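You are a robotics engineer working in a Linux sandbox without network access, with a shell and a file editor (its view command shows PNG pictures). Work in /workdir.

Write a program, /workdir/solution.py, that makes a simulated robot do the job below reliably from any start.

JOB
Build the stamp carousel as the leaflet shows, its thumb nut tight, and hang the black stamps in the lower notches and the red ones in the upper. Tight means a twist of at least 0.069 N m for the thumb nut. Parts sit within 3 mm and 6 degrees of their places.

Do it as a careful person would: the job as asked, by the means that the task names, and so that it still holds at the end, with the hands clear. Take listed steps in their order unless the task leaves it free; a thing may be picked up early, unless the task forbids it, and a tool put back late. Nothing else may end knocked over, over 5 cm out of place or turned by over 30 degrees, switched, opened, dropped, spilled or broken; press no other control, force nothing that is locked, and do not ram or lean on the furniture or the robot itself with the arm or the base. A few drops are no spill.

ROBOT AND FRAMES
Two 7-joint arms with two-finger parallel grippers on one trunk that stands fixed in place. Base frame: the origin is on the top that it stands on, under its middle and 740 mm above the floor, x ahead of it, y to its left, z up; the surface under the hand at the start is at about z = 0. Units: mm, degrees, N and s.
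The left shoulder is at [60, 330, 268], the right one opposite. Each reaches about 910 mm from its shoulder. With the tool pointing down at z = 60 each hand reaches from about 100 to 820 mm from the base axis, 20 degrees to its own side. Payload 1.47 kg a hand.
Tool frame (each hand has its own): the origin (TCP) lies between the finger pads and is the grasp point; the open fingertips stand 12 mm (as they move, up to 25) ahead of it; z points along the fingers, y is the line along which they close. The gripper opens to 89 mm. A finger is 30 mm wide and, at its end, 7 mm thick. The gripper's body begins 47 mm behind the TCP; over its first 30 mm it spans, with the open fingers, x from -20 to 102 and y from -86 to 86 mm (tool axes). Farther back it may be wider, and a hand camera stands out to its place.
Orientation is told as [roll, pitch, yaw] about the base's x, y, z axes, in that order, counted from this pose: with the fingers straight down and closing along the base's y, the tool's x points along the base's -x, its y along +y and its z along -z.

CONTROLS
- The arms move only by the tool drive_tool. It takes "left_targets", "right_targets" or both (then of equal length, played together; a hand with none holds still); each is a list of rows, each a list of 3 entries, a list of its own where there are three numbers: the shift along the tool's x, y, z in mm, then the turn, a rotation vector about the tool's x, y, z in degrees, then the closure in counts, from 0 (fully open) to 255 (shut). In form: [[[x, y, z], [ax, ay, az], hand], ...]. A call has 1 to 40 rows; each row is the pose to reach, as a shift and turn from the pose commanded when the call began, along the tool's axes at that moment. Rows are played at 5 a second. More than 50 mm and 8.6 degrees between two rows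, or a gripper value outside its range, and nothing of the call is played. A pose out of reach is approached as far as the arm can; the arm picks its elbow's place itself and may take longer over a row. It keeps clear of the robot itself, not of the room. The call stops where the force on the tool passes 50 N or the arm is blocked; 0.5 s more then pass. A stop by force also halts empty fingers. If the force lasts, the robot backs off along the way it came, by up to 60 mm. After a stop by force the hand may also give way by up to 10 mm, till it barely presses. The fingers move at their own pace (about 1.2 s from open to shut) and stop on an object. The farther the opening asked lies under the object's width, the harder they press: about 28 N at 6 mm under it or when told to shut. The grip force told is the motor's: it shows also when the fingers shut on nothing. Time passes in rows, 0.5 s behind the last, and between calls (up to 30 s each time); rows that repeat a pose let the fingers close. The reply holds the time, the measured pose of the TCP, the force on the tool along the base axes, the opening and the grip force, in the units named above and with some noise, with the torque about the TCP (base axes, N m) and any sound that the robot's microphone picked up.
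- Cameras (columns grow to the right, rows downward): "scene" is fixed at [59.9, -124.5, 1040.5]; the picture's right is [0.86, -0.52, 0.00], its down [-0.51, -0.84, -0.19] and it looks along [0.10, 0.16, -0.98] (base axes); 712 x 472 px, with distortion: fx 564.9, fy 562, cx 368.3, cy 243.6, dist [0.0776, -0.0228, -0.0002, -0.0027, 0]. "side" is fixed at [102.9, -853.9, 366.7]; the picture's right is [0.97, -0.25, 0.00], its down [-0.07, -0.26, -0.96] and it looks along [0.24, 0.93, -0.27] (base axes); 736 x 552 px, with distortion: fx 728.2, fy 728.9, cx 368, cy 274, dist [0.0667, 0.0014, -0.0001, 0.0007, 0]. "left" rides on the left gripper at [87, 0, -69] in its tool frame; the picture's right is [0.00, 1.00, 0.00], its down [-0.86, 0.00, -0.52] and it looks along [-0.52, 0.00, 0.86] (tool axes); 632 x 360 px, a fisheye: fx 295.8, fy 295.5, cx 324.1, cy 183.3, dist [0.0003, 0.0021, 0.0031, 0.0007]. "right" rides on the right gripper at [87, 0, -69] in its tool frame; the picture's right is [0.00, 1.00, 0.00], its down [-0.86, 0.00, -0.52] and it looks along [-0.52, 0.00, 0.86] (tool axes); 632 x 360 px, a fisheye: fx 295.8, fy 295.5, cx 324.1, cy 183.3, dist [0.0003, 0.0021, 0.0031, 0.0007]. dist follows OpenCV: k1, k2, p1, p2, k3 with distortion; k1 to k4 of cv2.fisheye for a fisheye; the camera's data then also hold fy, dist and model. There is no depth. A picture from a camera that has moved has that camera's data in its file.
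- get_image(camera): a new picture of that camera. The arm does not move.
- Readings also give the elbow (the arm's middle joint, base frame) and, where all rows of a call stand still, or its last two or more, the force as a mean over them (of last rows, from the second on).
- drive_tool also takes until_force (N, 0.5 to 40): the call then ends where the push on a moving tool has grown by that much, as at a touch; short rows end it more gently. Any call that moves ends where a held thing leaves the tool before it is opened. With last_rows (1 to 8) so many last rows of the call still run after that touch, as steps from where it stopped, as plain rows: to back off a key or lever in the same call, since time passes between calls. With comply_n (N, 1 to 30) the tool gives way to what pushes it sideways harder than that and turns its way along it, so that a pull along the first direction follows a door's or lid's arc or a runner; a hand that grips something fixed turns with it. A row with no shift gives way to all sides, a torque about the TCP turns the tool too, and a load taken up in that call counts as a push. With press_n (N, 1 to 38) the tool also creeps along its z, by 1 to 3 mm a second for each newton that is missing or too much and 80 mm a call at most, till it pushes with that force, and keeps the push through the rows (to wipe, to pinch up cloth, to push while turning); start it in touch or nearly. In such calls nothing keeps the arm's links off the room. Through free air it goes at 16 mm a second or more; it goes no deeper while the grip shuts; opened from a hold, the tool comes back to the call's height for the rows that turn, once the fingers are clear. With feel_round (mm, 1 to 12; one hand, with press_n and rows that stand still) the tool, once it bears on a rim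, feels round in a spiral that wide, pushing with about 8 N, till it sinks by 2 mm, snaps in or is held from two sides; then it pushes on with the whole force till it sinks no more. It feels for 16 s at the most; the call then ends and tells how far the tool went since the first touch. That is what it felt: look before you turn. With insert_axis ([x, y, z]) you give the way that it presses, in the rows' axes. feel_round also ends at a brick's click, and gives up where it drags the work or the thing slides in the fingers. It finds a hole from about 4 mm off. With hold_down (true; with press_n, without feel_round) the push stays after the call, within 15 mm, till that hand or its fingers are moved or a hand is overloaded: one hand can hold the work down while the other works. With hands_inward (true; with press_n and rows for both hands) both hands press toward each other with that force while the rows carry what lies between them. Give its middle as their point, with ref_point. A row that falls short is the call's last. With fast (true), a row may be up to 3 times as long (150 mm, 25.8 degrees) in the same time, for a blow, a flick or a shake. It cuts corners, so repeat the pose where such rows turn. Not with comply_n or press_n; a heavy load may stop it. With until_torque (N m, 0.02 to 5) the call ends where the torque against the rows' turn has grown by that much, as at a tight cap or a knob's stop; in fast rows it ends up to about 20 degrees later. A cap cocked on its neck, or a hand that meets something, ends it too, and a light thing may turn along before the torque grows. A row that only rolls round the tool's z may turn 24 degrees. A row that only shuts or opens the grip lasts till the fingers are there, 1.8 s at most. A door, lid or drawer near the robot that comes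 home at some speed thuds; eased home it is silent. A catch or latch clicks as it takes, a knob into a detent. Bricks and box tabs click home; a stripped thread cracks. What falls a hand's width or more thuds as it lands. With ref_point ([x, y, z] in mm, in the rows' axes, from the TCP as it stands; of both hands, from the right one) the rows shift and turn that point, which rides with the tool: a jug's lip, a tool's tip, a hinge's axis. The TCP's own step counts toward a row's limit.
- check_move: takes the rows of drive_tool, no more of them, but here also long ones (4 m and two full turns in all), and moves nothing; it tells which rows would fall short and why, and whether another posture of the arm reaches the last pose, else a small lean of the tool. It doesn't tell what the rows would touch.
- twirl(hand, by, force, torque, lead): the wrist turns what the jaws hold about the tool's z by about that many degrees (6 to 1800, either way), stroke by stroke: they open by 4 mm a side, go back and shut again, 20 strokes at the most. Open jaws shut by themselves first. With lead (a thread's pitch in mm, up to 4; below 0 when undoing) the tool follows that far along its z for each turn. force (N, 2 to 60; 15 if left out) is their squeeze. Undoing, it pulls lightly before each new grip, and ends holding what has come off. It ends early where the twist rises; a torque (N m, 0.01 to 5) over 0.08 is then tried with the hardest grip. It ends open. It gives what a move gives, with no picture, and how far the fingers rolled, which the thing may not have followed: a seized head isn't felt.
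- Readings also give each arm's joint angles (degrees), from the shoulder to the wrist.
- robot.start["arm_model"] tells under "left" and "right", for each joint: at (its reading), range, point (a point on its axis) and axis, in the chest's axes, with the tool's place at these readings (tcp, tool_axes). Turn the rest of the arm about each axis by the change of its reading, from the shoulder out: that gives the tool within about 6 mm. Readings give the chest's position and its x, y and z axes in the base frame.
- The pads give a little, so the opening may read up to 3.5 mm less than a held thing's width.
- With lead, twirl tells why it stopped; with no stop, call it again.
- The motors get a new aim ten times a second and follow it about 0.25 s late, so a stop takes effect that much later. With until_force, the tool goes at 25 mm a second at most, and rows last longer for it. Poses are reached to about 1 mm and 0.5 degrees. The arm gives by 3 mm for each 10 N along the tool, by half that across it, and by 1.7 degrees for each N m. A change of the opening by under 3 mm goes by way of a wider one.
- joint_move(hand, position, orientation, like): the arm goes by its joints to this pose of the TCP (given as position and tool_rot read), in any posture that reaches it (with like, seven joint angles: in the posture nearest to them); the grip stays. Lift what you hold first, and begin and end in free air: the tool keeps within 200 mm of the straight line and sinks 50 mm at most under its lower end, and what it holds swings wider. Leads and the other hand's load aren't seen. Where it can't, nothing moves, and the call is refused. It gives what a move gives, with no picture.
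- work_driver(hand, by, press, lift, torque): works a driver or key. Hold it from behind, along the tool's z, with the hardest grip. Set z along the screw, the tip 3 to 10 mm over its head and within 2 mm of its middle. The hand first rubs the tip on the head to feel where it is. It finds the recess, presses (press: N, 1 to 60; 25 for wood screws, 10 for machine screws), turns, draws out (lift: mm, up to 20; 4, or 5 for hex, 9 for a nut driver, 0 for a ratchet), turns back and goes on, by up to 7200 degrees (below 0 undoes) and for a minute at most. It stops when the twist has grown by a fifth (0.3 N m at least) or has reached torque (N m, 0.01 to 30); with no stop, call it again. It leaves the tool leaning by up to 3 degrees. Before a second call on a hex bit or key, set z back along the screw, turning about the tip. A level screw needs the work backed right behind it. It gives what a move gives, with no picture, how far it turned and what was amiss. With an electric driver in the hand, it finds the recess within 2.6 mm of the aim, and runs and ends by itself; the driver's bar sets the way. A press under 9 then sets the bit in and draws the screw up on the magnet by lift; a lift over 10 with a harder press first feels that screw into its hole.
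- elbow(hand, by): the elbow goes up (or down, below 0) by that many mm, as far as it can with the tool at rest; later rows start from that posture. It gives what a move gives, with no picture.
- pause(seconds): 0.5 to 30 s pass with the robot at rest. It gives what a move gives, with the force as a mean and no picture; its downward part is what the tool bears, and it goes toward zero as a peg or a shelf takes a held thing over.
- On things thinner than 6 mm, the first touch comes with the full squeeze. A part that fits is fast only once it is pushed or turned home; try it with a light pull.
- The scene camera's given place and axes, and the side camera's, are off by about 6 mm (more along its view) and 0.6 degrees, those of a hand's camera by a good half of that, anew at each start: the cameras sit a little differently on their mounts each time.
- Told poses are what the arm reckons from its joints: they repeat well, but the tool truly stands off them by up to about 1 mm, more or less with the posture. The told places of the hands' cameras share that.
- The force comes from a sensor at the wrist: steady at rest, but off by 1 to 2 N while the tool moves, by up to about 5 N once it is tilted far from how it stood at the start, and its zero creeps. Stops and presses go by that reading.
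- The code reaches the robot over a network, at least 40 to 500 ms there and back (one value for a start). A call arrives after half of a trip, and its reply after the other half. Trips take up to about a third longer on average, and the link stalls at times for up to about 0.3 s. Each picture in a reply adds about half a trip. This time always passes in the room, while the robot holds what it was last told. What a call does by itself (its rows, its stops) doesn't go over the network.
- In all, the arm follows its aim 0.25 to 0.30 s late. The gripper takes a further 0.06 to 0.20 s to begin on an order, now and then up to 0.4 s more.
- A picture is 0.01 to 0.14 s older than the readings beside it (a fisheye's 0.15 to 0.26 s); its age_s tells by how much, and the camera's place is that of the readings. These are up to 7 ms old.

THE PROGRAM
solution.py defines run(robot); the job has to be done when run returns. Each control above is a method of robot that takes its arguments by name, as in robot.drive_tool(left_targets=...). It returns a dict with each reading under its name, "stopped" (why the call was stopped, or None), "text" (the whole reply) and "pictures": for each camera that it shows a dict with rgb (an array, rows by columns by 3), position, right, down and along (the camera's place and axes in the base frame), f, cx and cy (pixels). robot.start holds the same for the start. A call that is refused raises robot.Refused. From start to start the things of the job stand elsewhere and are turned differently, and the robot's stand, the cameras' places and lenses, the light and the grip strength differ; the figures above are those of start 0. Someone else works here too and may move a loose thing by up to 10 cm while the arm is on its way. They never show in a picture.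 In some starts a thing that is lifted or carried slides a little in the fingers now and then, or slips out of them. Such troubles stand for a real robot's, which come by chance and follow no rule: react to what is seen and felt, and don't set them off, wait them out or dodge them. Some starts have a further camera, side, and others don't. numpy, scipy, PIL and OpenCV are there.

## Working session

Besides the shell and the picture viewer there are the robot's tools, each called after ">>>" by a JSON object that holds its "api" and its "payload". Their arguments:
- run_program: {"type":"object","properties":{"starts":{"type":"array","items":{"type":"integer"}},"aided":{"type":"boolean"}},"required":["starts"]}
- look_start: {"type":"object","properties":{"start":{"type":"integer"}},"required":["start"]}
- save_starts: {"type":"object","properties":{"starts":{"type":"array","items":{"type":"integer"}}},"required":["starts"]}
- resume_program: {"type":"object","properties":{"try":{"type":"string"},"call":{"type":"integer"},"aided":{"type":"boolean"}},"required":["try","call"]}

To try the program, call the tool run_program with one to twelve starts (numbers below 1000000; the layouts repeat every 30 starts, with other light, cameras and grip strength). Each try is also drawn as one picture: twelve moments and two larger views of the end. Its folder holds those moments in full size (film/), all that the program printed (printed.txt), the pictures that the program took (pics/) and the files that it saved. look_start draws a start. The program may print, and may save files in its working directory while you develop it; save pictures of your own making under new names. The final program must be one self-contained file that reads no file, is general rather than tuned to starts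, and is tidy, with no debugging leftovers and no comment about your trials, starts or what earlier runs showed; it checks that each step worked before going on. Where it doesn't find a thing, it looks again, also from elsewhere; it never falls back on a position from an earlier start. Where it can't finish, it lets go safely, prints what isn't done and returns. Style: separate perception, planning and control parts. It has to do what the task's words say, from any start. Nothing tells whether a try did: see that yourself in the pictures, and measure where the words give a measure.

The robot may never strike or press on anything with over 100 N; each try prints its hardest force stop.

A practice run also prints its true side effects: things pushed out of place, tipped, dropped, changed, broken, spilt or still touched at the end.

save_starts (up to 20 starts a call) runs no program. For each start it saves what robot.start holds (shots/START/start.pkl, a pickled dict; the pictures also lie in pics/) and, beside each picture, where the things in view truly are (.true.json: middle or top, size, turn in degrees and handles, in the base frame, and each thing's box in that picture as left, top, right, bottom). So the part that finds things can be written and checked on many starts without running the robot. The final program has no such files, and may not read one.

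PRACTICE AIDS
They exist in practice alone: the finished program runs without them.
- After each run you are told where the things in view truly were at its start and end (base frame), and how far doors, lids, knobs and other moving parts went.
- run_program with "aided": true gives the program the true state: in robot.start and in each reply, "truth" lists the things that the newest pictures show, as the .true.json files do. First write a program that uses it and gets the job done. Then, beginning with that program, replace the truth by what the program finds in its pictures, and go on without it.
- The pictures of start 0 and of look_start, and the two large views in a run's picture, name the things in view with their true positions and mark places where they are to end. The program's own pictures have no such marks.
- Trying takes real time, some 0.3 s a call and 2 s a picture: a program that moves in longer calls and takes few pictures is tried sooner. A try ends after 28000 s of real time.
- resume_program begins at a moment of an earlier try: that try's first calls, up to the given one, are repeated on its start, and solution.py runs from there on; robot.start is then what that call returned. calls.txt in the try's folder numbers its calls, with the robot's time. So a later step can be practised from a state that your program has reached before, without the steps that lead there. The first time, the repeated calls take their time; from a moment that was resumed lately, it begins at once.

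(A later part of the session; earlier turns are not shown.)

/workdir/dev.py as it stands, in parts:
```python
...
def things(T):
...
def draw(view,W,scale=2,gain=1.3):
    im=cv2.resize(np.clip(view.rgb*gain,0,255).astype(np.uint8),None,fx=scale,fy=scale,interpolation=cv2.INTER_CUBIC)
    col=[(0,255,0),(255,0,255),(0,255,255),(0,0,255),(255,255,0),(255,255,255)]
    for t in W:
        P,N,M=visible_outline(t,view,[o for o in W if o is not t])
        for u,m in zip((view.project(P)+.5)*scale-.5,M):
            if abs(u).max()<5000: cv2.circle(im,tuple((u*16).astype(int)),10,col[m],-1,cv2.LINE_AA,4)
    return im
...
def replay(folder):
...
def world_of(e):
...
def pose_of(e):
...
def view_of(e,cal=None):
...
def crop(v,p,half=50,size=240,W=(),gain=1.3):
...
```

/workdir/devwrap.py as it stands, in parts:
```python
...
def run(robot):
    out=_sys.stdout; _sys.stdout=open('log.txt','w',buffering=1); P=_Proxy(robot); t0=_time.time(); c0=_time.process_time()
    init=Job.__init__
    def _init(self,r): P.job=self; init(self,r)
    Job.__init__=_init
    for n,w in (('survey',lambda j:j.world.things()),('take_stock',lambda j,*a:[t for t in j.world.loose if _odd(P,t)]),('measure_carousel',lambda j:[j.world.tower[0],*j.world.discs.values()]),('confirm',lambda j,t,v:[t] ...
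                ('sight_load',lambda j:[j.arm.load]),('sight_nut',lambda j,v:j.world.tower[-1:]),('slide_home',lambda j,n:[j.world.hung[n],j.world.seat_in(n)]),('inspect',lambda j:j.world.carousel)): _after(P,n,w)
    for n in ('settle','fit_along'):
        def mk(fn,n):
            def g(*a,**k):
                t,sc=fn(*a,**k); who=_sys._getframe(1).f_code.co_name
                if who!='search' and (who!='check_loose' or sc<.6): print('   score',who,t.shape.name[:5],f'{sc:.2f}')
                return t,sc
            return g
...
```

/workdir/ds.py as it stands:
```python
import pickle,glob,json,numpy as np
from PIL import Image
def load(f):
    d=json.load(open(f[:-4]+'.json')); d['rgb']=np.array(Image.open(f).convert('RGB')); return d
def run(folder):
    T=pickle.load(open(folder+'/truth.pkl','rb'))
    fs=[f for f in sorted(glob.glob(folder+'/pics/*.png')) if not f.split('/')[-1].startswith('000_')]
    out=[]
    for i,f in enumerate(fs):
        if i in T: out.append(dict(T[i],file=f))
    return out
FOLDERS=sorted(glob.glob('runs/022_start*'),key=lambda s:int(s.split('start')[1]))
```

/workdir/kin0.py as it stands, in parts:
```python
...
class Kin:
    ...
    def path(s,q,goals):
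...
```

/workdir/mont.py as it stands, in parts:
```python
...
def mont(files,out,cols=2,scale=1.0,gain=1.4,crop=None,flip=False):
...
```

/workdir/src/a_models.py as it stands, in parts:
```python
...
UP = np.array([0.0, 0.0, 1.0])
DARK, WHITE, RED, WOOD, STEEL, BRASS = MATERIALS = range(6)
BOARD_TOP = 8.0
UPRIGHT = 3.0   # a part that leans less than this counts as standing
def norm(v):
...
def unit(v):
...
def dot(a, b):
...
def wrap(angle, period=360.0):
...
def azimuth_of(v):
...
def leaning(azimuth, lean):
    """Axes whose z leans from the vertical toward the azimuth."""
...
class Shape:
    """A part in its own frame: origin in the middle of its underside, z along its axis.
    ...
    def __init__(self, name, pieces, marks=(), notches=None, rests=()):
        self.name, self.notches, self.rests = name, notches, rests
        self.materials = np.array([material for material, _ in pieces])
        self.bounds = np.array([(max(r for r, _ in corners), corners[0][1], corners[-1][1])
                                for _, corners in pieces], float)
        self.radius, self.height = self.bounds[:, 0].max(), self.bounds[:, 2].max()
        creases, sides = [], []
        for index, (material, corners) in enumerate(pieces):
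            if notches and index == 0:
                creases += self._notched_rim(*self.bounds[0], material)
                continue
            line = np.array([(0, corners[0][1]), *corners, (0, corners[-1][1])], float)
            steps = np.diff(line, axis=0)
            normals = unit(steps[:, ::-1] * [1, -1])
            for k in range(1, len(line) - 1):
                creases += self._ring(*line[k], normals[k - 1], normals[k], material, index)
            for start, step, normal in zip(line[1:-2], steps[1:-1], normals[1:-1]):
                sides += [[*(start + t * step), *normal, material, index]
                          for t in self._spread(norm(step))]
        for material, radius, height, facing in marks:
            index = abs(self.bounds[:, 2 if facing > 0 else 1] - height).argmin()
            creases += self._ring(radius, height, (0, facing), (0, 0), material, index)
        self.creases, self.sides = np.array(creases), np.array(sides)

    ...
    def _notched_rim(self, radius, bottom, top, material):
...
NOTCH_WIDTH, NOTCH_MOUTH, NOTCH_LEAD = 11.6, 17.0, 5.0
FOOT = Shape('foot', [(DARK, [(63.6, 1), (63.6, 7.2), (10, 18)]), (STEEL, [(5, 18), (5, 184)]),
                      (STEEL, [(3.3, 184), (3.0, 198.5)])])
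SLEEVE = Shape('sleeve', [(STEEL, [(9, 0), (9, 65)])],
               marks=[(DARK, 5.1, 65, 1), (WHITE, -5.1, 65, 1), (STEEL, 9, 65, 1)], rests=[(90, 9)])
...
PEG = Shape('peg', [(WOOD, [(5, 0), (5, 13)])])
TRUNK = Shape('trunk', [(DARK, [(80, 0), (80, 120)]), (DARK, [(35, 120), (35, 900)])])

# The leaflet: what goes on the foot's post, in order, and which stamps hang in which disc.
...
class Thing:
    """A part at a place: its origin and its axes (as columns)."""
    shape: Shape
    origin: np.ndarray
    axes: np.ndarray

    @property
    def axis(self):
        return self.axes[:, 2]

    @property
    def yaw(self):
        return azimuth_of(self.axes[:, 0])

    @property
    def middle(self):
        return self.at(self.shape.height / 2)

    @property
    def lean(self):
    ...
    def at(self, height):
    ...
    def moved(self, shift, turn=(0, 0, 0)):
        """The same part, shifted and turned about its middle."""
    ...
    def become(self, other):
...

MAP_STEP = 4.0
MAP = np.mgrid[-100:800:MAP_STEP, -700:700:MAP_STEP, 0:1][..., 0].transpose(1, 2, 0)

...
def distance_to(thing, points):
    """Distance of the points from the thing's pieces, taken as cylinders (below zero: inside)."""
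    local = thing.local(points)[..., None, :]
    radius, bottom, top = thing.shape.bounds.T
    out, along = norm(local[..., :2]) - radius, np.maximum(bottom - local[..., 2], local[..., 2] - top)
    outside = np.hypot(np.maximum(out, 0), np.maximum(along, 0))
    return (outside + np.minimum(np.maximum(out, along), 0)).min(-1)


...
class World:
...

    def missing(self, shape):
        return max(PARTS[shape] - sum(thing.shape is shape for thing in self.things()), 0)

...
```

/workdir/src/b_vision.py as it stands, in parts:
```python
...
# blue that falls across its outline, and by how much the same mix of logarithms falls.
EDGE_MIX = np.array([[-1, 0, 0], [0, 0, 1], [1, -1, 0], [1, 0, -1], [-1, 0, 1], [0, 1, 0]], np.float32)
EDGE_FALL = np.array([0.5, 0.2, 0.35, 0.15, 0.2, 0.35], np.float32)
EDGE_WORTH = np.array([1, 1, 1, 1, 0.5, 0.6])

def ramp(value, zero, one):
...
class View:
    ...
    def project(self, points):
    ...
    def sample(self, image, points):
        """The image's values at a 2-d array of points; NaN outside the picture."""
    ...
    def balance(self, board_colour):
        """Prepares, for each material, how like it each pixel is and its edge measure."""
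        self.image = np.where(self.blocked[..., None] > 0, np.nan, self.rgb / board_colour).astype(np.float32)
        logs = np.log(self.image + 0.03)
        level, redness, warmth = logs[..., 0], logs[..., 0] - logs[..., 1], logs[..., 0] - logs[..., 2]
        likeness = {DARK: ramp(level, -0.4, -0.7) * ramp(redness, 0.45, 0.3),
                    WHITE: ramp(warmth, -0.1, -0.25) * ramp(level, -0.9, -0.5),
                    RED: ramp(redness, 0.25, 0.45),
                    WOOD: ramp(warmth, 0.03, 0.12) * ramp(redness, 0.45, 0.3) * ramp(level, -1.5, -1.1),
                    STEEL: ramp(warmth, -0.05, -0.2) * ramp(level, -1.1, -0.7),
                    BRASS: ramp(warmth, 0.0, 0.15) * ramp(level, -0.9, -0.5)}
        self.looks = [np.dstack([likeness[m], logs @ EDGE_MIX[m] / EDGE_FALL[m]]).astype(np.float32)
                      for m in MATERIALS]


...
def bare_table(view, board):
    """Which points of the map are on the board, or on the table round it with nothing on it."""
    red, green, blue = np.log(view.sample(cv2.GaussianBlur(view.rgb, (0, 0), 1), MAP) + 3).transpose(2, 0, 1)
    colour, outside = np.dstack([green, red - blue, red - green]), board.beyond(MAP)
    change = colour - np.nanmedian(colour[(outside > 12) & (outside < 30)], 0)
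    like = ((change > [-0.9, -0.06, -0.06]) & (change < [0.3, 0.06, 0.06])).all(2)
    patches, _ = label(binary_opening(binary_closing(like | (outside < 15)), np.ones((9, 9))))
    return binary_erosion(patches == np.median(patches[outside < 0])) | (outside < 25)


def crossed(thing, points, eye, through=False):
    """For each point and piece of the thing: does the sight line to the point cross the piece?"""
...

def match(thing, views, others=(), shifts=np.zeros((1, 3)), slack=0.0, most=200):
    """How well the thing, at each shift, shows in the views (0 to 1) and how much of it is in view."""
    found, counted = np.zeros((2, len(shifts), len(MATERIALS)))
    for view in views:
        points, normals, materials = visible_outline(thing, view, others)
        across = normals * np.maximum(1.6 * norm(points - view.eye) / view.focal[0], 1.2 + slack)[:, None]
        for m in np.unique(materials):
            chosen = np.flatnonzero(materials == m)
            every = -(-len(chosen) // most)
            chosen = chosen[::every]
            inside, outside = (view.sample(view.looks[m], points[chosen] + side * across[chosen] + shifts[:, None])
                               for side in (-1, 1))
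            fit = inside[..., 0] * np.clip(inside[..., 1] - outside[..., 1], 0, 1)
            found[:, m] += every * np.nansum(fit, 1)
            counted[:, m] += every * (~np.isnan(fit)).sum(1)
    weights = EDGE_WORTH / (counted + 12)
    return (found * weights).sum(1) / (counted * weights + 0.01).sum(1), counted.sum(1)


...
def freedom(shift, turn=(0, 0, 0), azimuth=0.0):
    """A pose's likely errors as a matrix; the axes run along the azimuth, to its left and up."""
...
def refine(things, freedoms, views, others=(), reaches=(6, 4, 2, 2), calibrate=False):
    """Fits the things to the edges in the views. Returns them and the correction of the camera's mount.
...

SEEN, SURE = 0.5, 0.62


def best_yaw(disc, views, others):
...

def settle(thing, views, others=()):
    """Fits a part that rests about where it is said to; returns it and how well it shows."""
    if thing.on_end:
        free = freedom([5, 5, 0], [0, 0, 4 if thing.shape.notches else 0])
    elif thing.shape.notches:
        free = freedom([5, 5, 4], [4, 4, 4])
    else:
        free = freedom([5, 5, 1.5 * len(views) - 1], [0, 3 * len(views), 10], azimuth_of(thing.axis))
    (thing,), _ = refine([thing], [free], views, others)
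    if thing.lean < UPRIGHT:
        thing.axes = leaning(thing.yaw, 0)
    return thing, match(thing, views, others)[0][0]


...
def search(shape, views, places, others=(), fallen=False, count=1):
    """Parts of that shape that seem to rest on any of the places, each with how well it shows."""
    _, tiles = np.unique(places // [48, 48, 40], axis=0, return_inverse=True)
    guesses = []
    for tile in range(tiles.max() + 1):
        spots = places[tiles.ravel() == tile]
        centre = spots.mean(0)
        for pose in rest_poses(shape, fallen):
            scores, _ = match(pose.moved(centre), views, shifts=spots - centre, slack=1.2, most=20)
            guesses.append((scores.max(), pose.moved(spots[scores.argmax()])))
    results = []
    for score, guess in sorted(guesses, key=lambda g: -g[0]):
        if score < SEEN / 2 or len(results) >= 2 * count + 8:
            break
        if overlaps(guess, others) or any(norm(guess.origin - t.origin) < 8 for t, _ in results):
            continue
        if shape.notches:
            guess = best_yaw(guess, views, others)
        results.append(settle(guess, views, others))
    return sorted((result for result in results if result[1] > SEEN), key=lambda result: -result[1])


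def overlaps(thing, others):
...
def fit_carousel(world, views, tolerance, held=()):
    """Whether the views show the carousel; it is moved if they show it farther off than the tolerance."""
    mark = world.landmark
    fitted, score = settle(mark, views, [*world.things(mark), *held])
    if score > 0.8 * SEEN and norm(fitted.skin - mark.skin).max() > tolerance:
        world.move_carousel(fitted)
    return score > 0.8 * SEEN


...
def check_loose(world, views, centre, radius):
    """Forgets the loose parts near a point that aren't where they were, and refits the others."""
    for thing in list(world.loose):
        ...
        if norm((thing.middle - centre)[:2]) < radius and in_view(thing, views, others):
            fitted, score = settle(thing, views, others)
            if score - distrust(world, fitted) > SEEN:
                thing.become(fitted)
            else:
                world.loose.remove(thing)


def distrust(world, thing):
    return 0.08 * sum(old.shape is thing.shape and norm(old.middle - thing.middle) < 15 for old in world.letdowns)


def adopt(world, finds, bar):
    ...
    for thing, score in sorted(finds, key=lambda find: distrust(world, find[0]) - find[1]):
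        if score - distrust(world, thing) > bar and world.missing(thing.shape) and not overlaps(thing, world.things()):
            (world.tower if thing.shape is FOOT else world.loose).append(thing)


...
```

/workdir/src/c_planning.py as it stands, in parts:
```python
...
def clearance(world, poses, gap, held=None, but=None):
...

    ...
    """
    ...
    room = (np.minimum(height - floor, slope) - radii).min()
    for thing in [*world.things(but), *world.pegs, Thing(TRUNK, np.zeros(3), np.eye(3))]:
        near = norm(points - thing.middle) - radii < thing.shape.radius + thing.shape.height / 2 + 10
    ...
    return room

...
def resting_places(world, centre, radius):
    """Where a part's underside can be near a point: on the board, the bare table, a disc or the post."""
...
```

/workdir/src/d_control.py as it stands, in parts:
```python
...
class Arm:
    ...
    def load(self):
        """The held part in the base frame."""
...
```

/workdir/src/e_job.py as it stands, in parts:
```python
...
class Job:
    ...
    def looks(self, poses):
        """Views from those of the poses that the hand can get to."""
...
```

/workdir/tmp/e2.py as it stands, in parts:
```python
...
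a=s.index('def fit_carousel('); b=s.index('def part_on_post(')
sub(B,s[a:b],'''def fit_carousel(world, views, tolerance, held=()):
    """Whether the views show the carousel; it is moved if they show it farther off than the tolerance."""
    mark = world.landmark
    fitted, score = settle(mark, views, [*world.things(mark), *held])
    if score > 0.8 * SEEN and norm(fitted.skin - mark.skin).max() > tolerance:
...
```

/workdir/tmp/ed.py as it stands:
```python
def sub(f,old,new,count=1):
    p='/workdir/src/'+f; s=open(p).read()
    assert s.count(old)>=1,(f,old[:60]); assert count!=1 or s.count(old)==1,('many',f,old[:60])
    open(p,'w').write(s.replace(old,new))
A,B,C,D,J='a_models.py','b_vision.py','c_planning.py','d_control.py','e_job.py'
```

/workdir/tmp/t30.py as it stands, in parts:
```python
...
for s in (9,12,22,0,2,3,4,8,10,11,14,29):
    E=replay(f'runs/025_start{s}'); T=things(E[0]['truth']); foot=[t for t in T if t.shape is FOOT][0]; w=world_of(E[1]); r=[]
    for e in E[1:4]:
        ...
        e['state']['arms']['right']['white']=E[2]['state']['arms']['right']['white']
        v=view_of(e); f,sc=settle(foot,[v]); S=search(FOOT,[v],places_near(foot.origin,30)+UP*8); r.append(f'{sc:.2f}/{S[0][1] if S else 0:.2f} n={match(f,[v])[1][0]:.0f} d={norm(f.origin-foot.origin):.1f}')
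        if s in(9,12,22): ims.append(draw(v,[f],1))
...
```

>>> {"api": "run_program", "payload": {"starts": [8], "aided": true}}

```text
start 8: the program ran to its end; ended at 201 s after 262 calls; force stops 0; side effects: none; picture: runs/026_start8/film.png
truly, at the start (base frame, mm): carousel foot middle [285.0, -17.0, 107.0], turned -88.0 degrees; spacer sleeve middle [371.0, 91.0, 41.0], turned -88.0 degrees; large notched disc middle [311.0, 229.0, 17.0], turned -88.0 degrees; black rubber stamp middle [214.0, -145.0, 41.0], turned -88.0 degrees; black rubber stamp middle [219.0, -265.0, 41.0], turned -88.0 degrees; black rubber stamp middle [292.0, -202.0, 41.0], turned -88.0 degrees; black rubber stamp middle [296.0, -322.0, 41.0], turned -88.0 degrees; black rubber stamp middle [364.0, -139.0, 41.0], turned -88.0 degrees; black rubber stamp middle [369.0, -259.0, 41.0], turned -88.0 degrees; spacer sleeve middle [178.0, 284.0, 41.0], turned -88.0 degrees; small notched disc middle [210.0, 110.0, 17.0], turned -88.0 degrees; red rubber stamp middle [217.0, -205.0, 41.0], turned -88.0 degrees; red rubber stamp middle [221.0, -325.0, 41.0], turned -88.0 degrees; red rubber stamp middle [289.0, -142.0, 41.0], turned -88.0 degrees; red rubber stamp middle [294.0, -262.0, 41.0], turned -88.0 degrees; thumb nut middle [181.0, 214.0, 26.0], turned -88.0 degrees
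truly, at the end (base frame, mm): carousel foot middle [285.0, -17.0, 107.0], turned -88.0 degrees; spacer sleeve middle [371.0, 91.0, 41.0], turned -88.0 degrees; large notched disc middle [311.0, 229.0, 17.0], turned -88.0 degrees; black rubber stamp middle [214.0, -145.0, 41.0], turned -88.0 degrees; black rubber stamp middle [219.0, -265.0, 41.0], turned -88.0 degrees; black rubber stamp middle [292.0, -202.0, 41.0], turned -88.0 degrees; black rubber stamp middle [296.0, -322.0, 41.0], turned -88.0 degrees; black rubber stamp middle [364.0, -139.0, 41.0], turned -88.0 degrees; black rubber stamp middle [369.0, -259.0, 41.0], turned -88.0 degrees; spacer sleeve middle [178.0, 284.0, 41.0], turned -88.0 degrees; small notched disc middle [210.0, 110.0, 17.0], turned -88.0 degrees; red rubber stamp middle [217.0, -205.0, 41.0], turned -88.0 degrees; red rubber stamp middle [221.0, -325.0, 41.0], turned -88.0 degrees; red rubber stamp middle [289.0, -142.0, 41.0], turned -88.0 degrees; red rubber stamp middle [294.0, -262.0, 41.0], turned -88.0 degrees; thumb nut middle [181.0, 214.0, 26.0], turned -88.0 degrees
```

```bash
cd /workdir && echo "cols: z330 t0 | z35: t0 t25 t40 t-25 t-50"; sed "s/[][',]//g; s/ True//" runs/026_start8/log.txt
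```

```text
cols: z330 t0 | z35: t0 t25 t40 t-25 t-50
right 0 rel 0 az -180 ok 70B 50B 50B 120B >170B
right 0 rel 45 az -135 ok 100B 100B 100B 100B 130B
right 0 rel -45 az -225 ok 100B 100B 100B 110B 130B
right 0 rel 90 az -90 ok 120B 120B 120B 120B 110B
right 0 rel -90 az -270 ok 120B 120B 120B 120B 120B
right 0 rel 180 az 0 50B 130B 170B >170B 70B 50B
right -45 rel 0 az -225 ok 70B 50B 50B 130B >170B
right -45 rel 45 az -180 ok 100B 100B 100B 100B 130B
right -45 rel -45 az -270 ok 100B >170J4 >170B 110B 130B
right -45 rel 90 az -135 ok 120B 110B 110B >170B >170J4
right -45 rel -90 az -315 ok >170B >170B >170B 120B 120B
right -45 rel 180 az -45 ok 130B 170B >170B 70B 50B
right -90 rel 0 az -270 40B >170B >170B >170B 150B >170B
right -90 rel 45 az -225 ok >170J2 >170J2 >170B 130B 130B
right -90 rel -45 az -315 70B >170B >170B >170B >170B 130B
right -90 rel 90 az -180 ok >170J2 >170B >170B >170J2 >170B
right -90 rel -90 az 0 ok >170J2 >170J2 >170B >170B >170B
right -90 rel 180 az -90 40B >170J2 170B >170B >170J4 >170J4
left 0 rel 0 az 180 ok 70B 50B 50B 130B >170B
left 0 rel 45 az 225 ok 100B 100B 100B 100B 130B
left 0 rel -45 az 135 ok 100B 100B 100B 100B 130B
left 0 rel 90 az 270 ok 120B 120B 120B 120B 120B
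left 0 rel -90 az 90 ok 120B 110B 110B 110B 110B
left 0 rel 180 az 0 50B 120B 170B >170B 70B 50B
left 45 rel 0 az 225 ok 70B 50B 50B 130B >170B
left 45 rel 45 az 270 ok 100B >170J4 >170B 110B 130B
left 45 rel -45 az 180 ok 100B 100B 100B 100B 130B
left 45 rel 90 az 315 ok >170B >170B >170B 110B 110B
left 45 rel -90 az 135 ok 120B 120B 120B >170B >170J4
left 45 rel 180 az 45 ok 130B 170B >170B 70B 50B
left 90 rel 0 az 270 40B >170B >170B >170B 150B >170B
left 90 rel 45 az 315 70B >170B >170B >170B >170B 130B
left 90 rel -45 az 225 ok >170J2 >170J2 >170B 130B 130B
left 90 rel 90 az 0 40B >170J2 >170J2 >170B >170B >170B
left 90 rel -90 az 180 ok >170J2 >170B >170B >170J2 >170B
left 90 rel 180 az 90 40B >170J2 170B >170B >170J4 >170J4
```

```bash
cd /workdir
export OMP_NUM_THREADS=1 && cat > tmp/t38.py <<'EOF'
import sys; sys.path.insert(0,"."); from dev import *
cases=[]
for f in sorted(glob.glob('runs/02[45]_start*')):
    E=replay(f); seen=[]
    for i,e in enumerate(E):
        if 'take_stock' not in e['tag']: continue
        for t in e['truth'] or []:
            if t['tilt']>3 and not any(n==t['name'] and norm(np.array(t['centre'])-c)<6 for n,c in seen):
                seen.append((t['name'],np.array(t['centre']))); cases.append((f,i,t))
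for nm in ('black','red','sleeve','disc','nut'):
    print(nm,' '.join(f"{f[14:]}:{i}({t['centre'][0]:.0f},{t['centre'][1]:.0f},{t['centre'][2]:.0f})t{t['tilt']}" for f,i,t in cases if nm in t['name'] and (nm not in('black','red') or not(89<t['tilt']<99 and 13<t['centre'][2]<24))))
print(len(cases)); pickle.dump(cases,open('tmp/cases.pkl','wb'))
EOF
python3 tmp/t38.py; cat tmp/t29.py
```

```text
black 2:71(455,49,19)t106 3:109(167,-148,19)t88 8:238(257,63,29)t110 8:250(250,61,29)t110
red 22:151(428,-204,13)t91 3:195(406,-17,17)t101 8:143(366,-10,43)t11
sleeve 0:16(282,118,16)t90 11:16(399,90,44)t18 11:28(343,-235,16)t90 11:66(199,301,45)t26 11:72(151,283,13)t99 29:40(147,232,14)t101
disc 14:37(274,71,23)t7
nut 
52
import sys; sys.path.insert(0,"."); from dev import *
import collections,copy
rng=np.random.default_rng(1)
E=replay('runs/024_start6')
idx={'black':[i for i,e in enumerate(E) if e['tag']=='hang>sight_load'][3],'red':[i for i,e in enumerate(E) if e['tag']=='hang>sight_load'][8]}
def trial(kind,rmin,rmax,z,n):
    C=collections.Counter(); t0=time.time(); bad=[]
    while sum(C.values())<n:
        w=world_of(E[idx[kind]]); sh=SH[kind]; poses=list(rest_poses(sh,True)); p=poses[0] if rng.random()<.15 else poses[rng.integers(len(poses))]
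        r=rng.uniform(rmin,rmax); a=rng.uniform(0,360); c=(w.post+heading(a)*r)*[1,1,0]
        th=p.moved(c+UP*(z if z else (8 if w.board.beyond(c)<0 else 0)))
        if min(distance_to(o,th.skin).min() for o in w.things())<-1 or w.board.off_table(th.skin).max()>0: continue
        w.loose.append(th); res='none'
        for part,g in itertools.product(neighbours(w,th),(moving_grasps,makeshift_grasps)):
            G=list(itertools.islice(clear_grasps(w,part,g(part,'right')),3))
            if G: res=('own ' if part is th else 'neighbour ')+g.__name__[:5]+(' side' if len(G[0].way)>1 else ''); break
        C[res]+=1
        if res=='none' or res[0]=='n': bad.append((round(r),round(wrap(azimuth_of(th.axis)-a)),round(th.lean)))
    print(kind,rmin,rmax,z,dict(C),f'{(time.time()-t0)/n:.1f}s',bad)
trial('black',70,110,0,40); trial('black',110,200,0,40); trial('red',70,110,0,30); trial('red',20,70,95,20)
```

```bash
cd /workdir && cp -r src tmp/src_ctx5 && cat > tmp/e10.py <<'EOF'
from ed import *
sub(A,"DARK, WHITE, RED, WOOD, STEEL, BRASS = MATERIALS = range(6)","DARK, WHITE, RED, WOOD, STEEL, BRASS, GREY = MATERIALS = range(7)")
sub(A,"FOOT = Shape('foot', [(DARK,","FOOT = Shape('foot', [(GREY,")
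sub(A,"""        creases, sides = [], []
        for index, (material, corners) in enumerate(pieces):
            if notches and index == 0:
                creases += self._notched_rim(*self.bounds[0], material)
                continue
            line = np.array([(0, corners[0][1]), *corners, (0, corners[-1][1])], float)
            steps = np.diff(line, axis=0)
            normals = unit(steps[:, ::-1] * [1, -1])
""","""        creases, sides, faces = [], [], []
        for index, (material, corners) in enumerate(pieces):
            line = np.array([(0, corners[0][1]), *corners, (0, corners[-1][1])], float)
            steps = np.diff(line, axis=0)
            normals = unit(steps[:, ::-1] * [1, -1])
            faces.append(np.resize(np.c_[normals, dot(normals, line[1:])][1:-1], (3, 3)))
            if notches and index == 0:
                creases += self._notched_rim(*self.bounds[0], material)
                continue
""")
sub(A,"self.creases, self.sides = np.array(creases), np.array(sides)","self.creases, self.sides, self.faces = np.array(creases), np.array(sides), np.array(faces)")
sub(A,'''    """Distance of the points from the thing's pieces, taken as cylinders (below zero: inside)."""
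    local = thing.local(points)[..., None, :]
    radius, bottom, top = thing.shape.bounds.T
    out, along = norm(local[..., :2]) - radius, np.maximum(bottom - local[..., 2], local[..., 2] - top)
    outside = np.hypot(np.maximum(out, 0), np.maximum(along, 0))
    return (outside + np.minimum(np.maximum(out, along), 0)).min(-1)
''','''    """Distance of the points from the thing, leaving its notches and bore aside (below zero: inside)."""
    local = thing.local(points)[..., None, :]
    r, z, (radius, bottom, top) = norm(local[..., :2]), local[..., 2], thing.shape.bounds.T
    out, along = r - radius, np.maximum(bottom - z, z - top)
    distance = np.hypot(np.maximum(out, 0), np.maximum(along, 0)) + np.minimum(np.maximum(out, along), 0)
    for outward, upward, offset in thing.shape.faces.transpose(1, 2, 0):
        distance = np.maximum(distance, r * outward + z * upward - offset)
    return distance.min(-1)
''')
sub(A,"""TRUNK = Shape('trunk', [(DARK, [(80, 0), (80, 120)]), (DARK, [(35, 120), (35, 900)])])
""","""MAST = Shape('mast', [(DARK, [(49, 0), (49, 88)]), (DARK, [(24, 88), (24, 500)])])
BRACKET = Shape('bracket', [(DARK, [(38, 86), (38, 113)])])
ARM_BASE = Shape('arm base', [(WHITE, [(66, 0), (66, 12)]), (WHITE, [(48, 12), (48, 150)])])
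""")
sub(A,'''MAP_STEP = 4.0
''','''# What stands on the table of the robot itself.
STAND = [Thing(shape, np.array([x, y, 0.0]), np.eye(3))
         for shape, x, y in ((MAST, 0, 0), (BRACKET, 46, 0), (ARM_BASE, 60, 330), (ARM_BASE, 60, -330))]
MAP_STEP = 4.0
''')
sub(A,'''    @property
    def skin(self):''','''    @property
    def lying(self):
        return abs(self.lean - 90) < 45

    @property
    def skin(self):''')
sub(A,'''    def missing(self, shape):''','''    def misses(self, thing):
        """How often the part could not be taken where it now seems to be."""
        return sum(old.shape is thing.shape and norm(old.middle - thing.middle) < 15 for old in self.letdowns)

    def missing(self, shape):''')

sub(B,"""EDGE_MIX = np.array([[-1, 0, 0], [0, 0, 1], [1, -1, 0], [1, 0, -1], [-1, 0, 1], [0, 1, 0]], np.float32)
EDGE_FALL = np.array([0.5, 0.2, 0.35, 0.15, 0.2, 0.35], np.float32)
EDGE_WORTH = np.array([1, 1, 1, 1, 0.5, 0.6])""",
"""EDGE_MIX = np.array([[-1, 0, 0], [0, 0, 1], [1, -1, 0], [1, 0, -1], [-1, 0, 1], [0, 1, 0], [-1, 0, 0]], np.float32)
EDGE_FALL = np.array([0.5, 0.2, 0.35, 0.15, 0.2, 0.35, 0.4], np.float32)
EDGE_WORTH = np.array([1, 1, 1, 1, 0.5, 0.6, 3])""")
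sub(B,"""ramp(level, -0.9, -0.5)}
""","""ramp(level, -0.9, -0.5),
                    GREY: ramp(level, -0.05, -0.3) * ramp(warmth, 0.0, -0.1)}
""")
sub(B,'''    """Which points of the map are on the board, or on the table round it with nothing on it."""''',
'''    """Which points of the map are on the board, or on the table round it with nothing unknown on it."""''')
sub(B,"""    return binary_erosion(patches == np.median(patches[outside < 0])) | (outside < 25)
""","""    at_mast = (norm(MAP) < 130) & (MAP[..., 0] > -30)
    return binary_erosion(patches == np.median(patches[outside < 0])) | (outside < 25) | at_mast
""")
sub(B,'''def match(thing, views, others=(), shifts=np.zeros((1, 3)), slack=0.0, most=200):
    """How well the thing, at each shift, shows in the views (0 to 1) and how much of it is in view."""
''','''def match_streak(sleeve, views, others, shifts):
    """A lying sleeve mirrors its ground at the edges, but shows as a bright grey streak of its own length."""
    spine = sleeve.at(np.r_[np.linspace(4, sleeve.shape.height - 4, 8), -11, sleeve.shape.height + 11][:, None])
    found, counted = np.zeros((2, len(shifts), len(spine)))
    for view in views:
        across = np.array([-12, 12, -6, -3, 0, 3, 6])[:, None] * unit(np.cross(sleeve.axis, view.eye - sleeve.middle))
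        probes = (spine[:, None] + across).reshape(-1, 3) + shifts[:, None]
        bright = view.sample(view.looks[WHITE], probes)[..., 1].reshape(len(shifts), len(spine), -1)
        grey = view.sample(view.looks[STEEL], probes)[..., 0].reshape(bright.shape)[..., 2:].max(2)
        core = bright[..., 2:].max(2)
        fit = grey * np.clip(core - bright[..., :2].max(2), 0, 1)
        fit[:, 8:] = np.clip(core[:, [0, 7]] - core[:, 8:], 0, 1)
        for other in others:
            fit[:, crossed(other, spine, view.eye).any(1)] = np.nan
        found, counted = found + np.nan_to_num(fit), counted + ~np.isnan(fit)
    body, ends = (found[:, part].sum(1) / (counted[:, part].sum(1) + 0.01) for part in (slice(8), slice(8, None)))
    return body * (0.3 + 0.7 * ends) * ramp(counted.sum(1), 0, 9), 6 * counted.sum(1)


def match(thing, views, others=(), shifts=np.zeros((1, 3)), slack=0.0, most=200):
    """How well the thing, at each shift, shows in the views (0 to 1) and how much of it is in view."""
    if thing.shape is SLEEVE and thing.lying:
        return match_streak(thing, views, others, shifts)
''')
sub(B,"SEEN, SURE = 0.5, 0.62\n","GONE, SEEN, SURE = 0.2, 0.5, 0.62\n")
sub(B,'''def settle(thing, views, others=()):
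    """Fits a part that rests about where it is said to; returns it and how well it shows."""
    if thing.on_end:
        free = freedom([5, 5, 0], [0, 0, 4 if thing.shape.notches else 0])
    elif thing.shape.notches:
        free = freedom([5, 5, 4], [4, 4, 4])
    else:
        free = freedom([5, 5, 1.5 * len(views) - 1], [0, 3 * len(views), 10], azimuth_of(thing.axis))
    (thing,), _ = refine([thing], [free], views, others)
    if thing.lean < UPRIGHT:
        thing.axes = leaning(thing.yaw, 0)
    return thing, match(thing, views, others)[0][0]
''','''def centre_on_streak(sleeve, views, others):
    shifts, turns = np.mgrid[-8:9:2, -8:9:2, 0:1].reshape(3, -1).T, np.arange(-12, 13, 3)
    weights = np.array([match(sleeve.moved(0, UP * turn), views, others, shifts)[0] for turn in turns]) ** 12 + 1e-20
    return sleeve.moved(weights.sum(0) @ shifts / weights.sum(), UP * (weights.sum(1) @ turns) / weights.sum())


def settle(thing, views, others=(), fallen=False):
    """Fits a part that rests about where it is said to; returns it and how well it shows.

    After a fall, a part that seems to stand may lean on something.
    """
    if thing.shape is SLEEVE and thing.lying:
        thing = centre_on_streak(thing, views, others)
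        return thing, match(thing, views, others)[0][0]
    tipping = freedom([5, 5, 4], [6, 6, 4])
    if thing.on_end or thing.shape is SLEEVE:
        free = freedom([5, 5, 0], [0, 0, 4 if thing.shape.notches else 0])
    elif thing.lying:
        free = freedom([5, 5, 1.5 * len(views) - 1], [0, 3 * len(views), 10], azimuth_of(thing.axis))
    else:
        free = tipping * min(len(views), 3) / 3
    (thing,), _ = refine([thing], [free], views, others)
    if thing.lean < UPRIGHT:
        thing.axes = leaning(thing.yaw, 0)
    score = match(thing, views, others)[0][0]
    if fallen and thing.lean < UPRIGHT and thing.shape is not SLEEVE and len(views) > 1:
        (tipped,), _ = refine([thing], [tipping], views, others)
        if tipped.lean > 5 and match(tipped, views, others)[0][0] > score + 0.02:
            return settle(tipped, views, others)
    return thing, score


def lean_on_peg(world, thing):
    """Only the top of a standing sleeve shows. If that is a little beside a peg, the sleeve is cocked on it."""
    for peg in world.pegs if thing.shape is SLEEVE and not thing.lying else ():
        up = thing.at(SLEEVE.height) - peg.middle
        if 6 < norm(up[:2]) < 31:
            axes = leaning(azimuth_of(up), np.degrees(np.arcsin(norm(up[:2]) / SLEEVE.height)))
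            return Thing(SLEEVE, peg.middle, axes)
    return thing
''')
sub(B,"        results.append(settle(guess, views, others))","        results.append(settle(guess, views, others, fallen))")
sub(B,"        if overlaps(guess, others) or any(","        if overlaps(guess, [*others, *STAND]) or any(")
sub(B,'''    mark = world.landmark
    fitted, score = settle(mark, views, [*world.things(mark), *held])
''','''    mark, others = world.landmark, [*world.things(world.landmark), *held]
    fitted, score = settle(mark, views, others)
    if mark.shape.notches and len(views) > 1:
        fitted, score = settle(best_yaw(fitted, views, others), views, others)
''')
sub(B,'''            fitted, score = settle(thing, views, others)
            if score - distrust(world, fitted) > SEEN:
                thing.become(fitted)
''','''            fitted, score = settle(thing, views, others, fallen=True)
            if score - distrust(world, fitted) > SEEN:
                thing.become(lean_on_peg(world, fitted))
''')
sub(B,'''    return 0.08 * sum(old.shape is thing.shape and norm(old.middle - thing.middle) < 15 for old in world.letdowns)
''','''    return 0.08 * world.misses(thing)
''')
sub(B,"(world.tower if thing.shape is FOOT else world.loose).append(thing)","(world.tower if thing.shape is FOOT else world.loose).append(lean_on_peg(world, thing))")
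sub(C,"Thing(TRUNK, np.zeros(3), np.eye(3))]","*STAND]")
EOF
cd tmp && python3 e10.py && cd .. && sed -i 's/col=\[(0,255,0),(255,0,255),(0,255,255),(0,0,255),(255,255,0),(255,255,255)\]/col=[(0,255,0),(255,0,255),(0,255,255),(0,0,255),(255,255,0),(255,255,255),(255,128,0)]/' dev.py && cat >> dev.py <<'EOF'
def world_now(E,i):
    """world at image i, with the table mask recomputed by the present code"""
    w=world_of(E[i]); b=w.board; at=(norm(MAP)<130)&(MAP[...,0]>-30); bare=(b.verge<0)|at
    b.verge=MAP_STEP*(distance_transform_edt(~bare)-distance_transform_edt(bare)); return w
def tours(E):
    """groups of consecutive take_stock looks at one centre"""
    out=[]
    for i,e in enumerate(E):
        if e['tag'].endswith('take_stock>looks'):
            p=pose_of(e)[0]
            if out and out[-1][-1]==i-1 and len(out[-1])<3 and (norm(pose_of(E[i-1])[0]-p)<5 or abs(p[2]-190)<5 and abs(pose_of(E[i-1])[0][2]-190)<5): out[-1].append(i)
            else: out.append([i])
    return out
EOF
export OMP_NUM_THREADS=1; python3 tmp/t30.py | cut -c1-120; cat > tmp/t39.py <<'EOF'
import sys; sys.path.insert(0,"."); from dev import *
SEEN=0.3
for s in map(int,sys.argv[1:]):
    E=replay(f'runs/025_start{s}'); T=tours(E); done=[]
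    for g in T:
        e=E[g[0]]; w=world_now(E,g[0]); c=pose_of(e)[0]*[1,1,0]; c=w.post if abs(pose_of(e)[0][2]-190)<5 else c
        key=(c.round(-1).tolist(),len(w.tower),[t['centre'] for t in e['truth'] if 'sleeve' in t['name']])
        if key in done or len(done)>15: continue
        done.append(key); V=[view_of(E[i]) for i in g]
        tr=[t for t in e['truth'] if 'sleeve' in t['name']]
        w.loose=[t for t in w.loose if t.shape is not SLEEVE or min([norm(t.middle-x['centre']) for x in tr]+[99])<3 and t.on_end]
        t0=time.time(); R=search(SLEEVE,V,resting_places(w,c,170),w.things(),True,1); o=[]
        for t,sc in R[:4]:
            x=min(tr,key=lambda x:norm(t.middle-x['centre'])); er=t.middle-x['centre']; t2=lean_on_peg(w,t)
            o.append(f"{sc:.2f}"+(f"T{(t2.middle-x['centre']).round(0)}l{t2.lean:.0f}/{x['tilt']}a{wrap(azimuth_of(t2.axis)-x['yaw'],90):.0f}" if norm(er)<14 else f"F{t.middle.round(0)}l{t.lean:.0f}"))
        near=[x['centre'] for x in tr if x['tilt']>5 and norm((x['centre']-c)[:2])<170]
        print(s,g[0],len(g),c[:2].round(),'EXPECT' if near else '',*o)
EOF
(python3 tmp/t39.py 0 29 > tmp/o1.txt &  python3 tmp/t39.py 11 > tmp/o2.txt; wait); cat tmp/o1.txt tmp/o2.txt | sed 's/\. */ /g; s/0 \([0-9][0-9][TF]\)/.\1/g' | cut -c1-170
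```

```text
9 ['0.83/0.83 n=140 d=1.4', '0.85/0.85 n=235 d=2.9', '0.85/0.85 n=233 d=3.8'] [104.17  91.45  71.62] [ 8. 12.  0.]
12 ['0.83/0.83 n=122 d=5.5', '0.81/0.81 n=235 d=6.9', '0.71/0.70 n=234 d=6.8'] [82.98 75.4  63.03] [15. 12.  0.]
22 ['0.84/0.84 n=76 d=1.5', '0.79/0.79 n=234 d=2.4', '0.71/0.71 n=231 d=3.9'] [100.89  87.22  65.04] [5. 5. 0.]
0 ['0.79/0.77 n=57 d=6.0', '0.66/0.66 n=234 d=4.3', '0.76/0.75 n=225 d=4.6'] [90.34 76.19 56.53] [-2.  0.  0.]
2 ['0.80/0.80 n=73 d=5.5', '0.78/0.79 n=235 d=3.2', '0.72/0.73 n=227 d=3.5'] [84.23 72.88 53.98] [10. -2.  0.]
3 ['0.80/0.80 n=96 d=3.1', '0.75/0.76 n=235 d=3.1', '0.67/0.68 n=229 d=4.2'] [95.66 81.31 57.41] [13.  3.  0.]
4 ['0.82/0.82 n=150 d=0.4', '0.74/0.73 n=235 d=2.1', '0.73/0.72 n=235 d=2.1'] [102.48  87.28  63.32] [17. 14.  0.]
8 ['0.82/0.83 n=146 d=3.8', '0.85/0.85 n=234 d=3.9', '0.83/0.83 n=231 d=2.5'] [78.54 74.29 57.58] [14.  9.  0.]
10 ['0.81/0.82 n=107 d=6.1', '0.84/0.84 n=234 d=4.4', '0.84/0.84 n=235 d=4.3'] [86.26 75.26 57.18] [ 3. 13.  0.]
11 ['0.77/0.78 n=77 d=4.5', '0.75/0.76 n=234 d=4.9', '0.70/0.68 n=235 d=4.3'] [109.13  77.93  51.02] [-12.  11.   0.]
14 ['0.86/0.86 n=54 d=3.3', '0.76/0.76 n=234 d=2.0', '0.74/0.74 n=227 d=2.3'] [70.01 58.3  41.7 ] [12. -3.  0.]
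29 ['0.85/0.85 n=77 d=1.7', '0.84/0.84 n=234 d=3.4', '0.83/0.83 n=227 d=4.1'] [89.59 78.23 58.59] [8. 3. 0.]
0 16 3 [295 21 ] EXPECT 1 00T[-1 1 1 ]l90/90a-4 1 00T[-1 1 1 ]l90/90a-4 1 00T[0 1 1 ]l90/90a-2 1 00T[-2 -0 1 ]l90/90a-10
0 30 3 [273 -12 ] EXPECT .87T[0 4 1 ]l90/90a6 .78T[-2 1 1 ]l90/90a-10 .78T[-0 -0 1 ]l90/90a-10 .78T[-1 2 1 ]l90/90a-3
0 33 3 [271 -16 ] EXPECT .98T[-0 3 1 ]l90/90a-3 .95T[-0 4 1 ]l90/90a-1 .93T[-2 5 1 ]l90/90a-3 .93T[-1 5 1 ]l90/90a-2
0 36 3 [ 285 -232 ] 
0 39 3 [275 -13 ] EXPECT .91T[-0 1 1 ]l90/90a-10 .91T[-3 2 1 ]l90/90a-12 .85T[-0 4 1 ]l90/90a2 .77T[-1 4 1 ]l90/90a-2
0 42 3 [266 207 ] EXPECT 1 00T[ 1 -0 1 ]l90/90a-4 1 00T[ 1 -0 1 ]l90/90a-6 1 00T[2 0 1 ]l90/90a-1 1 00T[ 1 -0 1 ]l90/90a-6
0 45 3 [257 387 ]  .89F[109 360 9 ]l90
0 48 3 [445 -5 ]  .56F[311 103 17 ]l90 .55F[309 104 17 ]l90 .51F[310 104 17 ]l90
0 54 3 [298 6 ] EXPECT 1 00T[-0 3 1 ]l90/90a1 1 00T[0 3 1 ]l90/90a2 .99T[0 3 1 ]l90/90a-1 .98T[-0 3 1 ]l90/90a-0
0 60 2 [ 284 -233 ] 
0 71 3 [444 -5 ]  .51F[309 104 17 ]l90 .51F[310 104 17 ]l90
0 79 3 [309 -59 ]  1 00T[-1 -3 1 ]l90/90a-0 .66F[470 -82 9 ]l90 .63F[320 -56 40 ]l0 .62T[ 7 -3 1 ]l90/90a10
0 82 3 [271 -16 ] EXPECT .99T[-1 5 1 ]l90/90a-2 .98T[-2 4 1 ]l90/90a-3 .97T[-2 4 1 ]l90/90a-4 .95T[-0 4 1 ]l90/90a-3
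0 85 2 [ 284 -232 ] 
0 87 3 [274 -13 ] EXPECT .96T[-2 1 1 ]l90/90a-7 .96T[-0 1 1 ]l90/90a-10 .92T[-0 1 1 ]l90/90a-8 .92T[-1 2 1 ]l90/90a-5
0 90 3 [265 207 ] EXPECT 1 00T[ 1 -1 1 ]l90/90a-3 1 00T[ 1 -1 1 ]l90/90a-6 1 00T[ 2 -1 1 ]l90/90a-1 1 00T[ 2 -0 1 ]l90/90a1
29 16 3 [285 -12 ] 
29 19 3 [281 -20 ] 
29 26 3 [324 227 ] 
29 40 3 [199 293 ] EXPECT .98T[-5 -1 -5 ]l90/101a31 .98T[-4 -1 -5 ]l90/101a15 .98T[-4 -1 -5 ]l90/101a25 .98T[-4 -1 -5 ]l90/101a18
29 46 3 [280 -19 ] 
29 49 3 [282 -20 ] 
29 52 2 [ 277 -237 ] 
29 54 3 [286 -18 ] 
29 57 3 [292 202 ] EXPECT .69T[ 6 -1 -5 ]l90/101a6 .63T[-7 1 -5 ]l90/101a15 .56T[-9 2 -5 ]l90/101a26 .55T[-9 2 -5 ]l90/101a29
29 60 3 [299 382 ] 
29 63 3 [454 -23 ] 
29 66 3 [464 236 ] 
29 69 2 [124 247 ] EXPECT 1 00T[-3 1 -5 ]l90/101a23 1 00T[-1 -0 -5 ]l90/101a26 1 00T[-3 -0 -5 ]l90/101a31 1 00T[-3 2 -5 ]l90/101a23
29 74 3 [292 -75 ]  .51F[340 -55 40 ]l0
29 91 3 [455 -24 ] 
29 100 3 [318 -65 ]  .53F[466 -23 9 ]l90
11 16 3 [325 20 ] EXPECT .80T[0 1 2 ]l16/18a-12
11 28 3 [ 358 -197 ] EXPECT 1 00T[-1 -1 1 ]l90/90a2 1 00T[-0 -1 1 ]l90/90a-0 1 00T[-2 -1 1 ]l90/90a4 1 00T[ 0 -0 1 ]l90/90a-7
11 31 3 [300 -15 ] 
11 34 2 [ 304 -230 ] EXPECT 1 00T[-1 1 1 ]l90/90a-5 1 00T[-1 1 1 ]l90/90a6 1 00T[-1 1 1 ]l90/90a-2 1 00T[-1 1 1 ]l90/90a-8
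11 39 1 [ 469 -212 ] EXPECT 1 00T[-6 1 1 ]l90/90a1 1 00T[-4 0 1 ]l90/90a-2 1 00T[-3 0 1 ]l90/90a10 1 00T[-3 0 1 ]l90/90a-9
11 45 3 [304 -10 ]  .64F[465 -17 9 ]l90
11 48 3 [304 210 ] 
11 51 3 [304 390 ] 
11 54 3 [473 -10 ]  .55F[462 -3 9 ]l90 .51F[463 -3 9 ]l90
11 57 1 [134 -10 ]  .62F[  3 -30 9 ]l90 .60F[201 139 17 ]l90 .60F[201 139 17 ]l90 .59F[220 87 40 ]l0
11 58 3 [474 250 ] 
11 61 2 [134 250 ]  .66F[ 43 277 9 ]l90 .63F[ 98 288 9 ]l90 .55F[ 56 274 9 ]l90
11 66 3 [213 295 ] EXPECT .83F[191 313 40 ]l0 .59F[ 60 273 9 ]l90 .52F[ 88 280 9 ]l90
11 72 3 [199 319 ] EXPECT 1 00T[-4 -1 -4 ]l90/99a-4 1 00T[-4 -1 -4 ]l90/99a-10 1 00T[-4 -1 -4 ]l90/99a-1 1 00T[-4 0 -4 ]l90/99a-3
11 77 3 [ 400 -330 ] EXPECT 1 00T[-2 2 1 ]l90/90a-5 1 00T[-2 2 1 ]l90/90a6 1 00T[-3 2 1 ]l90/90a-3 1 00T[-3 2 1 ]l90/90a3
```

```bash
cd /workdir && cat > tmp/e11.py <<'EOF'
from ed import *
sub(B,"fit = grey * np.clip(core - bright[..., :2].max(2), 0, 1)","fit = grey * np.tanh(np.maximum(core - bright[..., :2].max(2), 0) / 1.5)")
sub(B,"fit[:, 8:] = np.clip(core[:, [0, 7]] - core[:, 8:], 0, 1)","fit[:, 8:] = np.tanh(np.maximum(core[:, [0, 7]] - core[:, 8:], 0) / 1.5)")
sub(B,"body * (0.3 + 0.7 * ends)","body * (0.2 + 0.8 * ends)")
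sub(B,'''    shifts, turns = np.mgrid[-8:9:2, -8:9:2, 0:1].reshape(3, -1).T, np.arange(-12, 13, 3)
    weights = np.array([match(sleeve.moved(0, UP * turn), views, others, shifts)[0] for turn in turns]) ** 12 + 1e-20
    return sleeve.moved(weights.sum(0) @ shifts / weights.sum(), UP * (weights.sum(1) @ turns) / weights.sum())
''','''    shifts, turns = np.mgrid[-8:9:2, -8:9:2, 0:1].reshape(3, -1).T, np.arange(-15, 16, 5)
    for _ in range(2):
        worth = np.array([match(sleeve.moved(0, UP * turn), views, others, shifts)[0] for turn in turns]) ** 10 + 1e-20
        sleeve = sleeve.moved(worth.sum(0) @ shifts / worth.sum(), UP * (worth.sum(1) @ turns) / worth.sum())
    return sleeve
''')
sub(B,"not overlaps(thing, world.things()):","not overlaps(thing, world.things() + STAND):")
EOF
cd tmp && python3 e11.py && cd .. && export OMP_NUM_THREADS=1 && cat > tmp/t39.py <<'EOF'
import sys; sys.path.insert(0,"."); from dev import *
SEEN=0.3; ims=[]
for s in map(int,sys.argv[2:]):
    E=replay(f'runs/025_start{s}'); T=tours(E); done=[]; TS=[];FS=[]
    for g in T:
        e=E[g[0]]; w=world_now(E,g[0]); c=pose_of(e)[0]*[1,1,0]; c=w.post if abs(pose_of(e)[0][2]-190)<5 else c
        key=(c.round(-1).tolist(),len(w.tower),[t['centre'] for t in e['truth'] if 'sleeve' in t['name']])
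        if key in done or len(done)>15: continue
        done.append(key); V=[view_of(E[i]) for i in g]
        tr=[t for t in e['truth'] if 'sleeve' in t['name']]
        w.loose=[t for t in w.loose if t.shape is not SLEEVE or min([norm(t.middle-x['centre']) for x in tr]+[99])<3 and t.on_end]
        R=search(SLEEVE,V,resting_places(w,c,170),w.things(),True,1); got=set()
        for t,sc in R:
            if overlaps(t,w.things()+STAND): continue
            t=lean_on_peg(w,t); x=min(tr,key=lambda x:norm(t.middle-x['centre'])); er=t.middle-x['centre']; ok=norm(er)<14
            if ok in got: continue
            got.add(ok)
            (TS if ok else FS).append(f"{sc:.2f}({er[0]:.0f},{er[1]:.0f})" if ok else f"{sc:.2f}({t.middle[0]:.0f},{t.middle[1]:.0f},l{t.lean:.0f})")
            if ok and len([1 for i in ims if i[0]==s])<8 or sc>.55 and not ok:
                v=min(V,key=lambda v:norm(v.project(t.middle)-v.centre)); im=crop(v,t.middle,55,190,[t]); cv2.putText(im,f"{s}:{g[0]} {sc:.2f} {ok}",(2,12),0,.4,(255,255,0)); ims.append((s,im))
    print(s,'TRUE',*TS); print(s,'FALSE',*FS)
pickle.dump([i[1] for i in ims],open(sys.argv[1],'wb'))
EOF
(python3 tmp/t39.py tmp/a.pkl 0 29 > tmp/o1.txt &  python3 tmp/t39.py tmp/b.pkl 11 > tmp/o2.txt; wait); cat tmp/o1.txt tmp/o2.txt; python3 -c "
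import pickle; from mont import mont
mont(pickle.load(open('tmp/a.pkl','rb'))+pickle.load(open('tmp/b.pkl','rb')),'tmp/m.png',cols=8,gain=1,scale=1)"
```

```text
0 TRUE 0.97(-1,1) 0.73(-1,2) 0.76(-2,4) 0.87(-2,2) 0.97(1,-0) 0.92(-1,3) 0.82(-2,4) 0.91(-2,2) 0.97(1,-1)
0 FALSE 0.63(320,-56,l0)
29 TRUE 0.86(-5,-1) 0.93(-1,0)
29 FALSE 0.61(163,230,l90) 0.51(340,-55,l0) 0.70(261,-87,l0)
11 TRUE 0.80(0,1) 0.96(-0,-1) 0.98(-0,1) 0.99(-3,0) 0.83(-1,0) 0.98(-4,-1) 0.96(-2,1)
11 FALSE 0.69(468,-211,l0) 0.59(220,87,l0) 0.52(165,270,l90)
```

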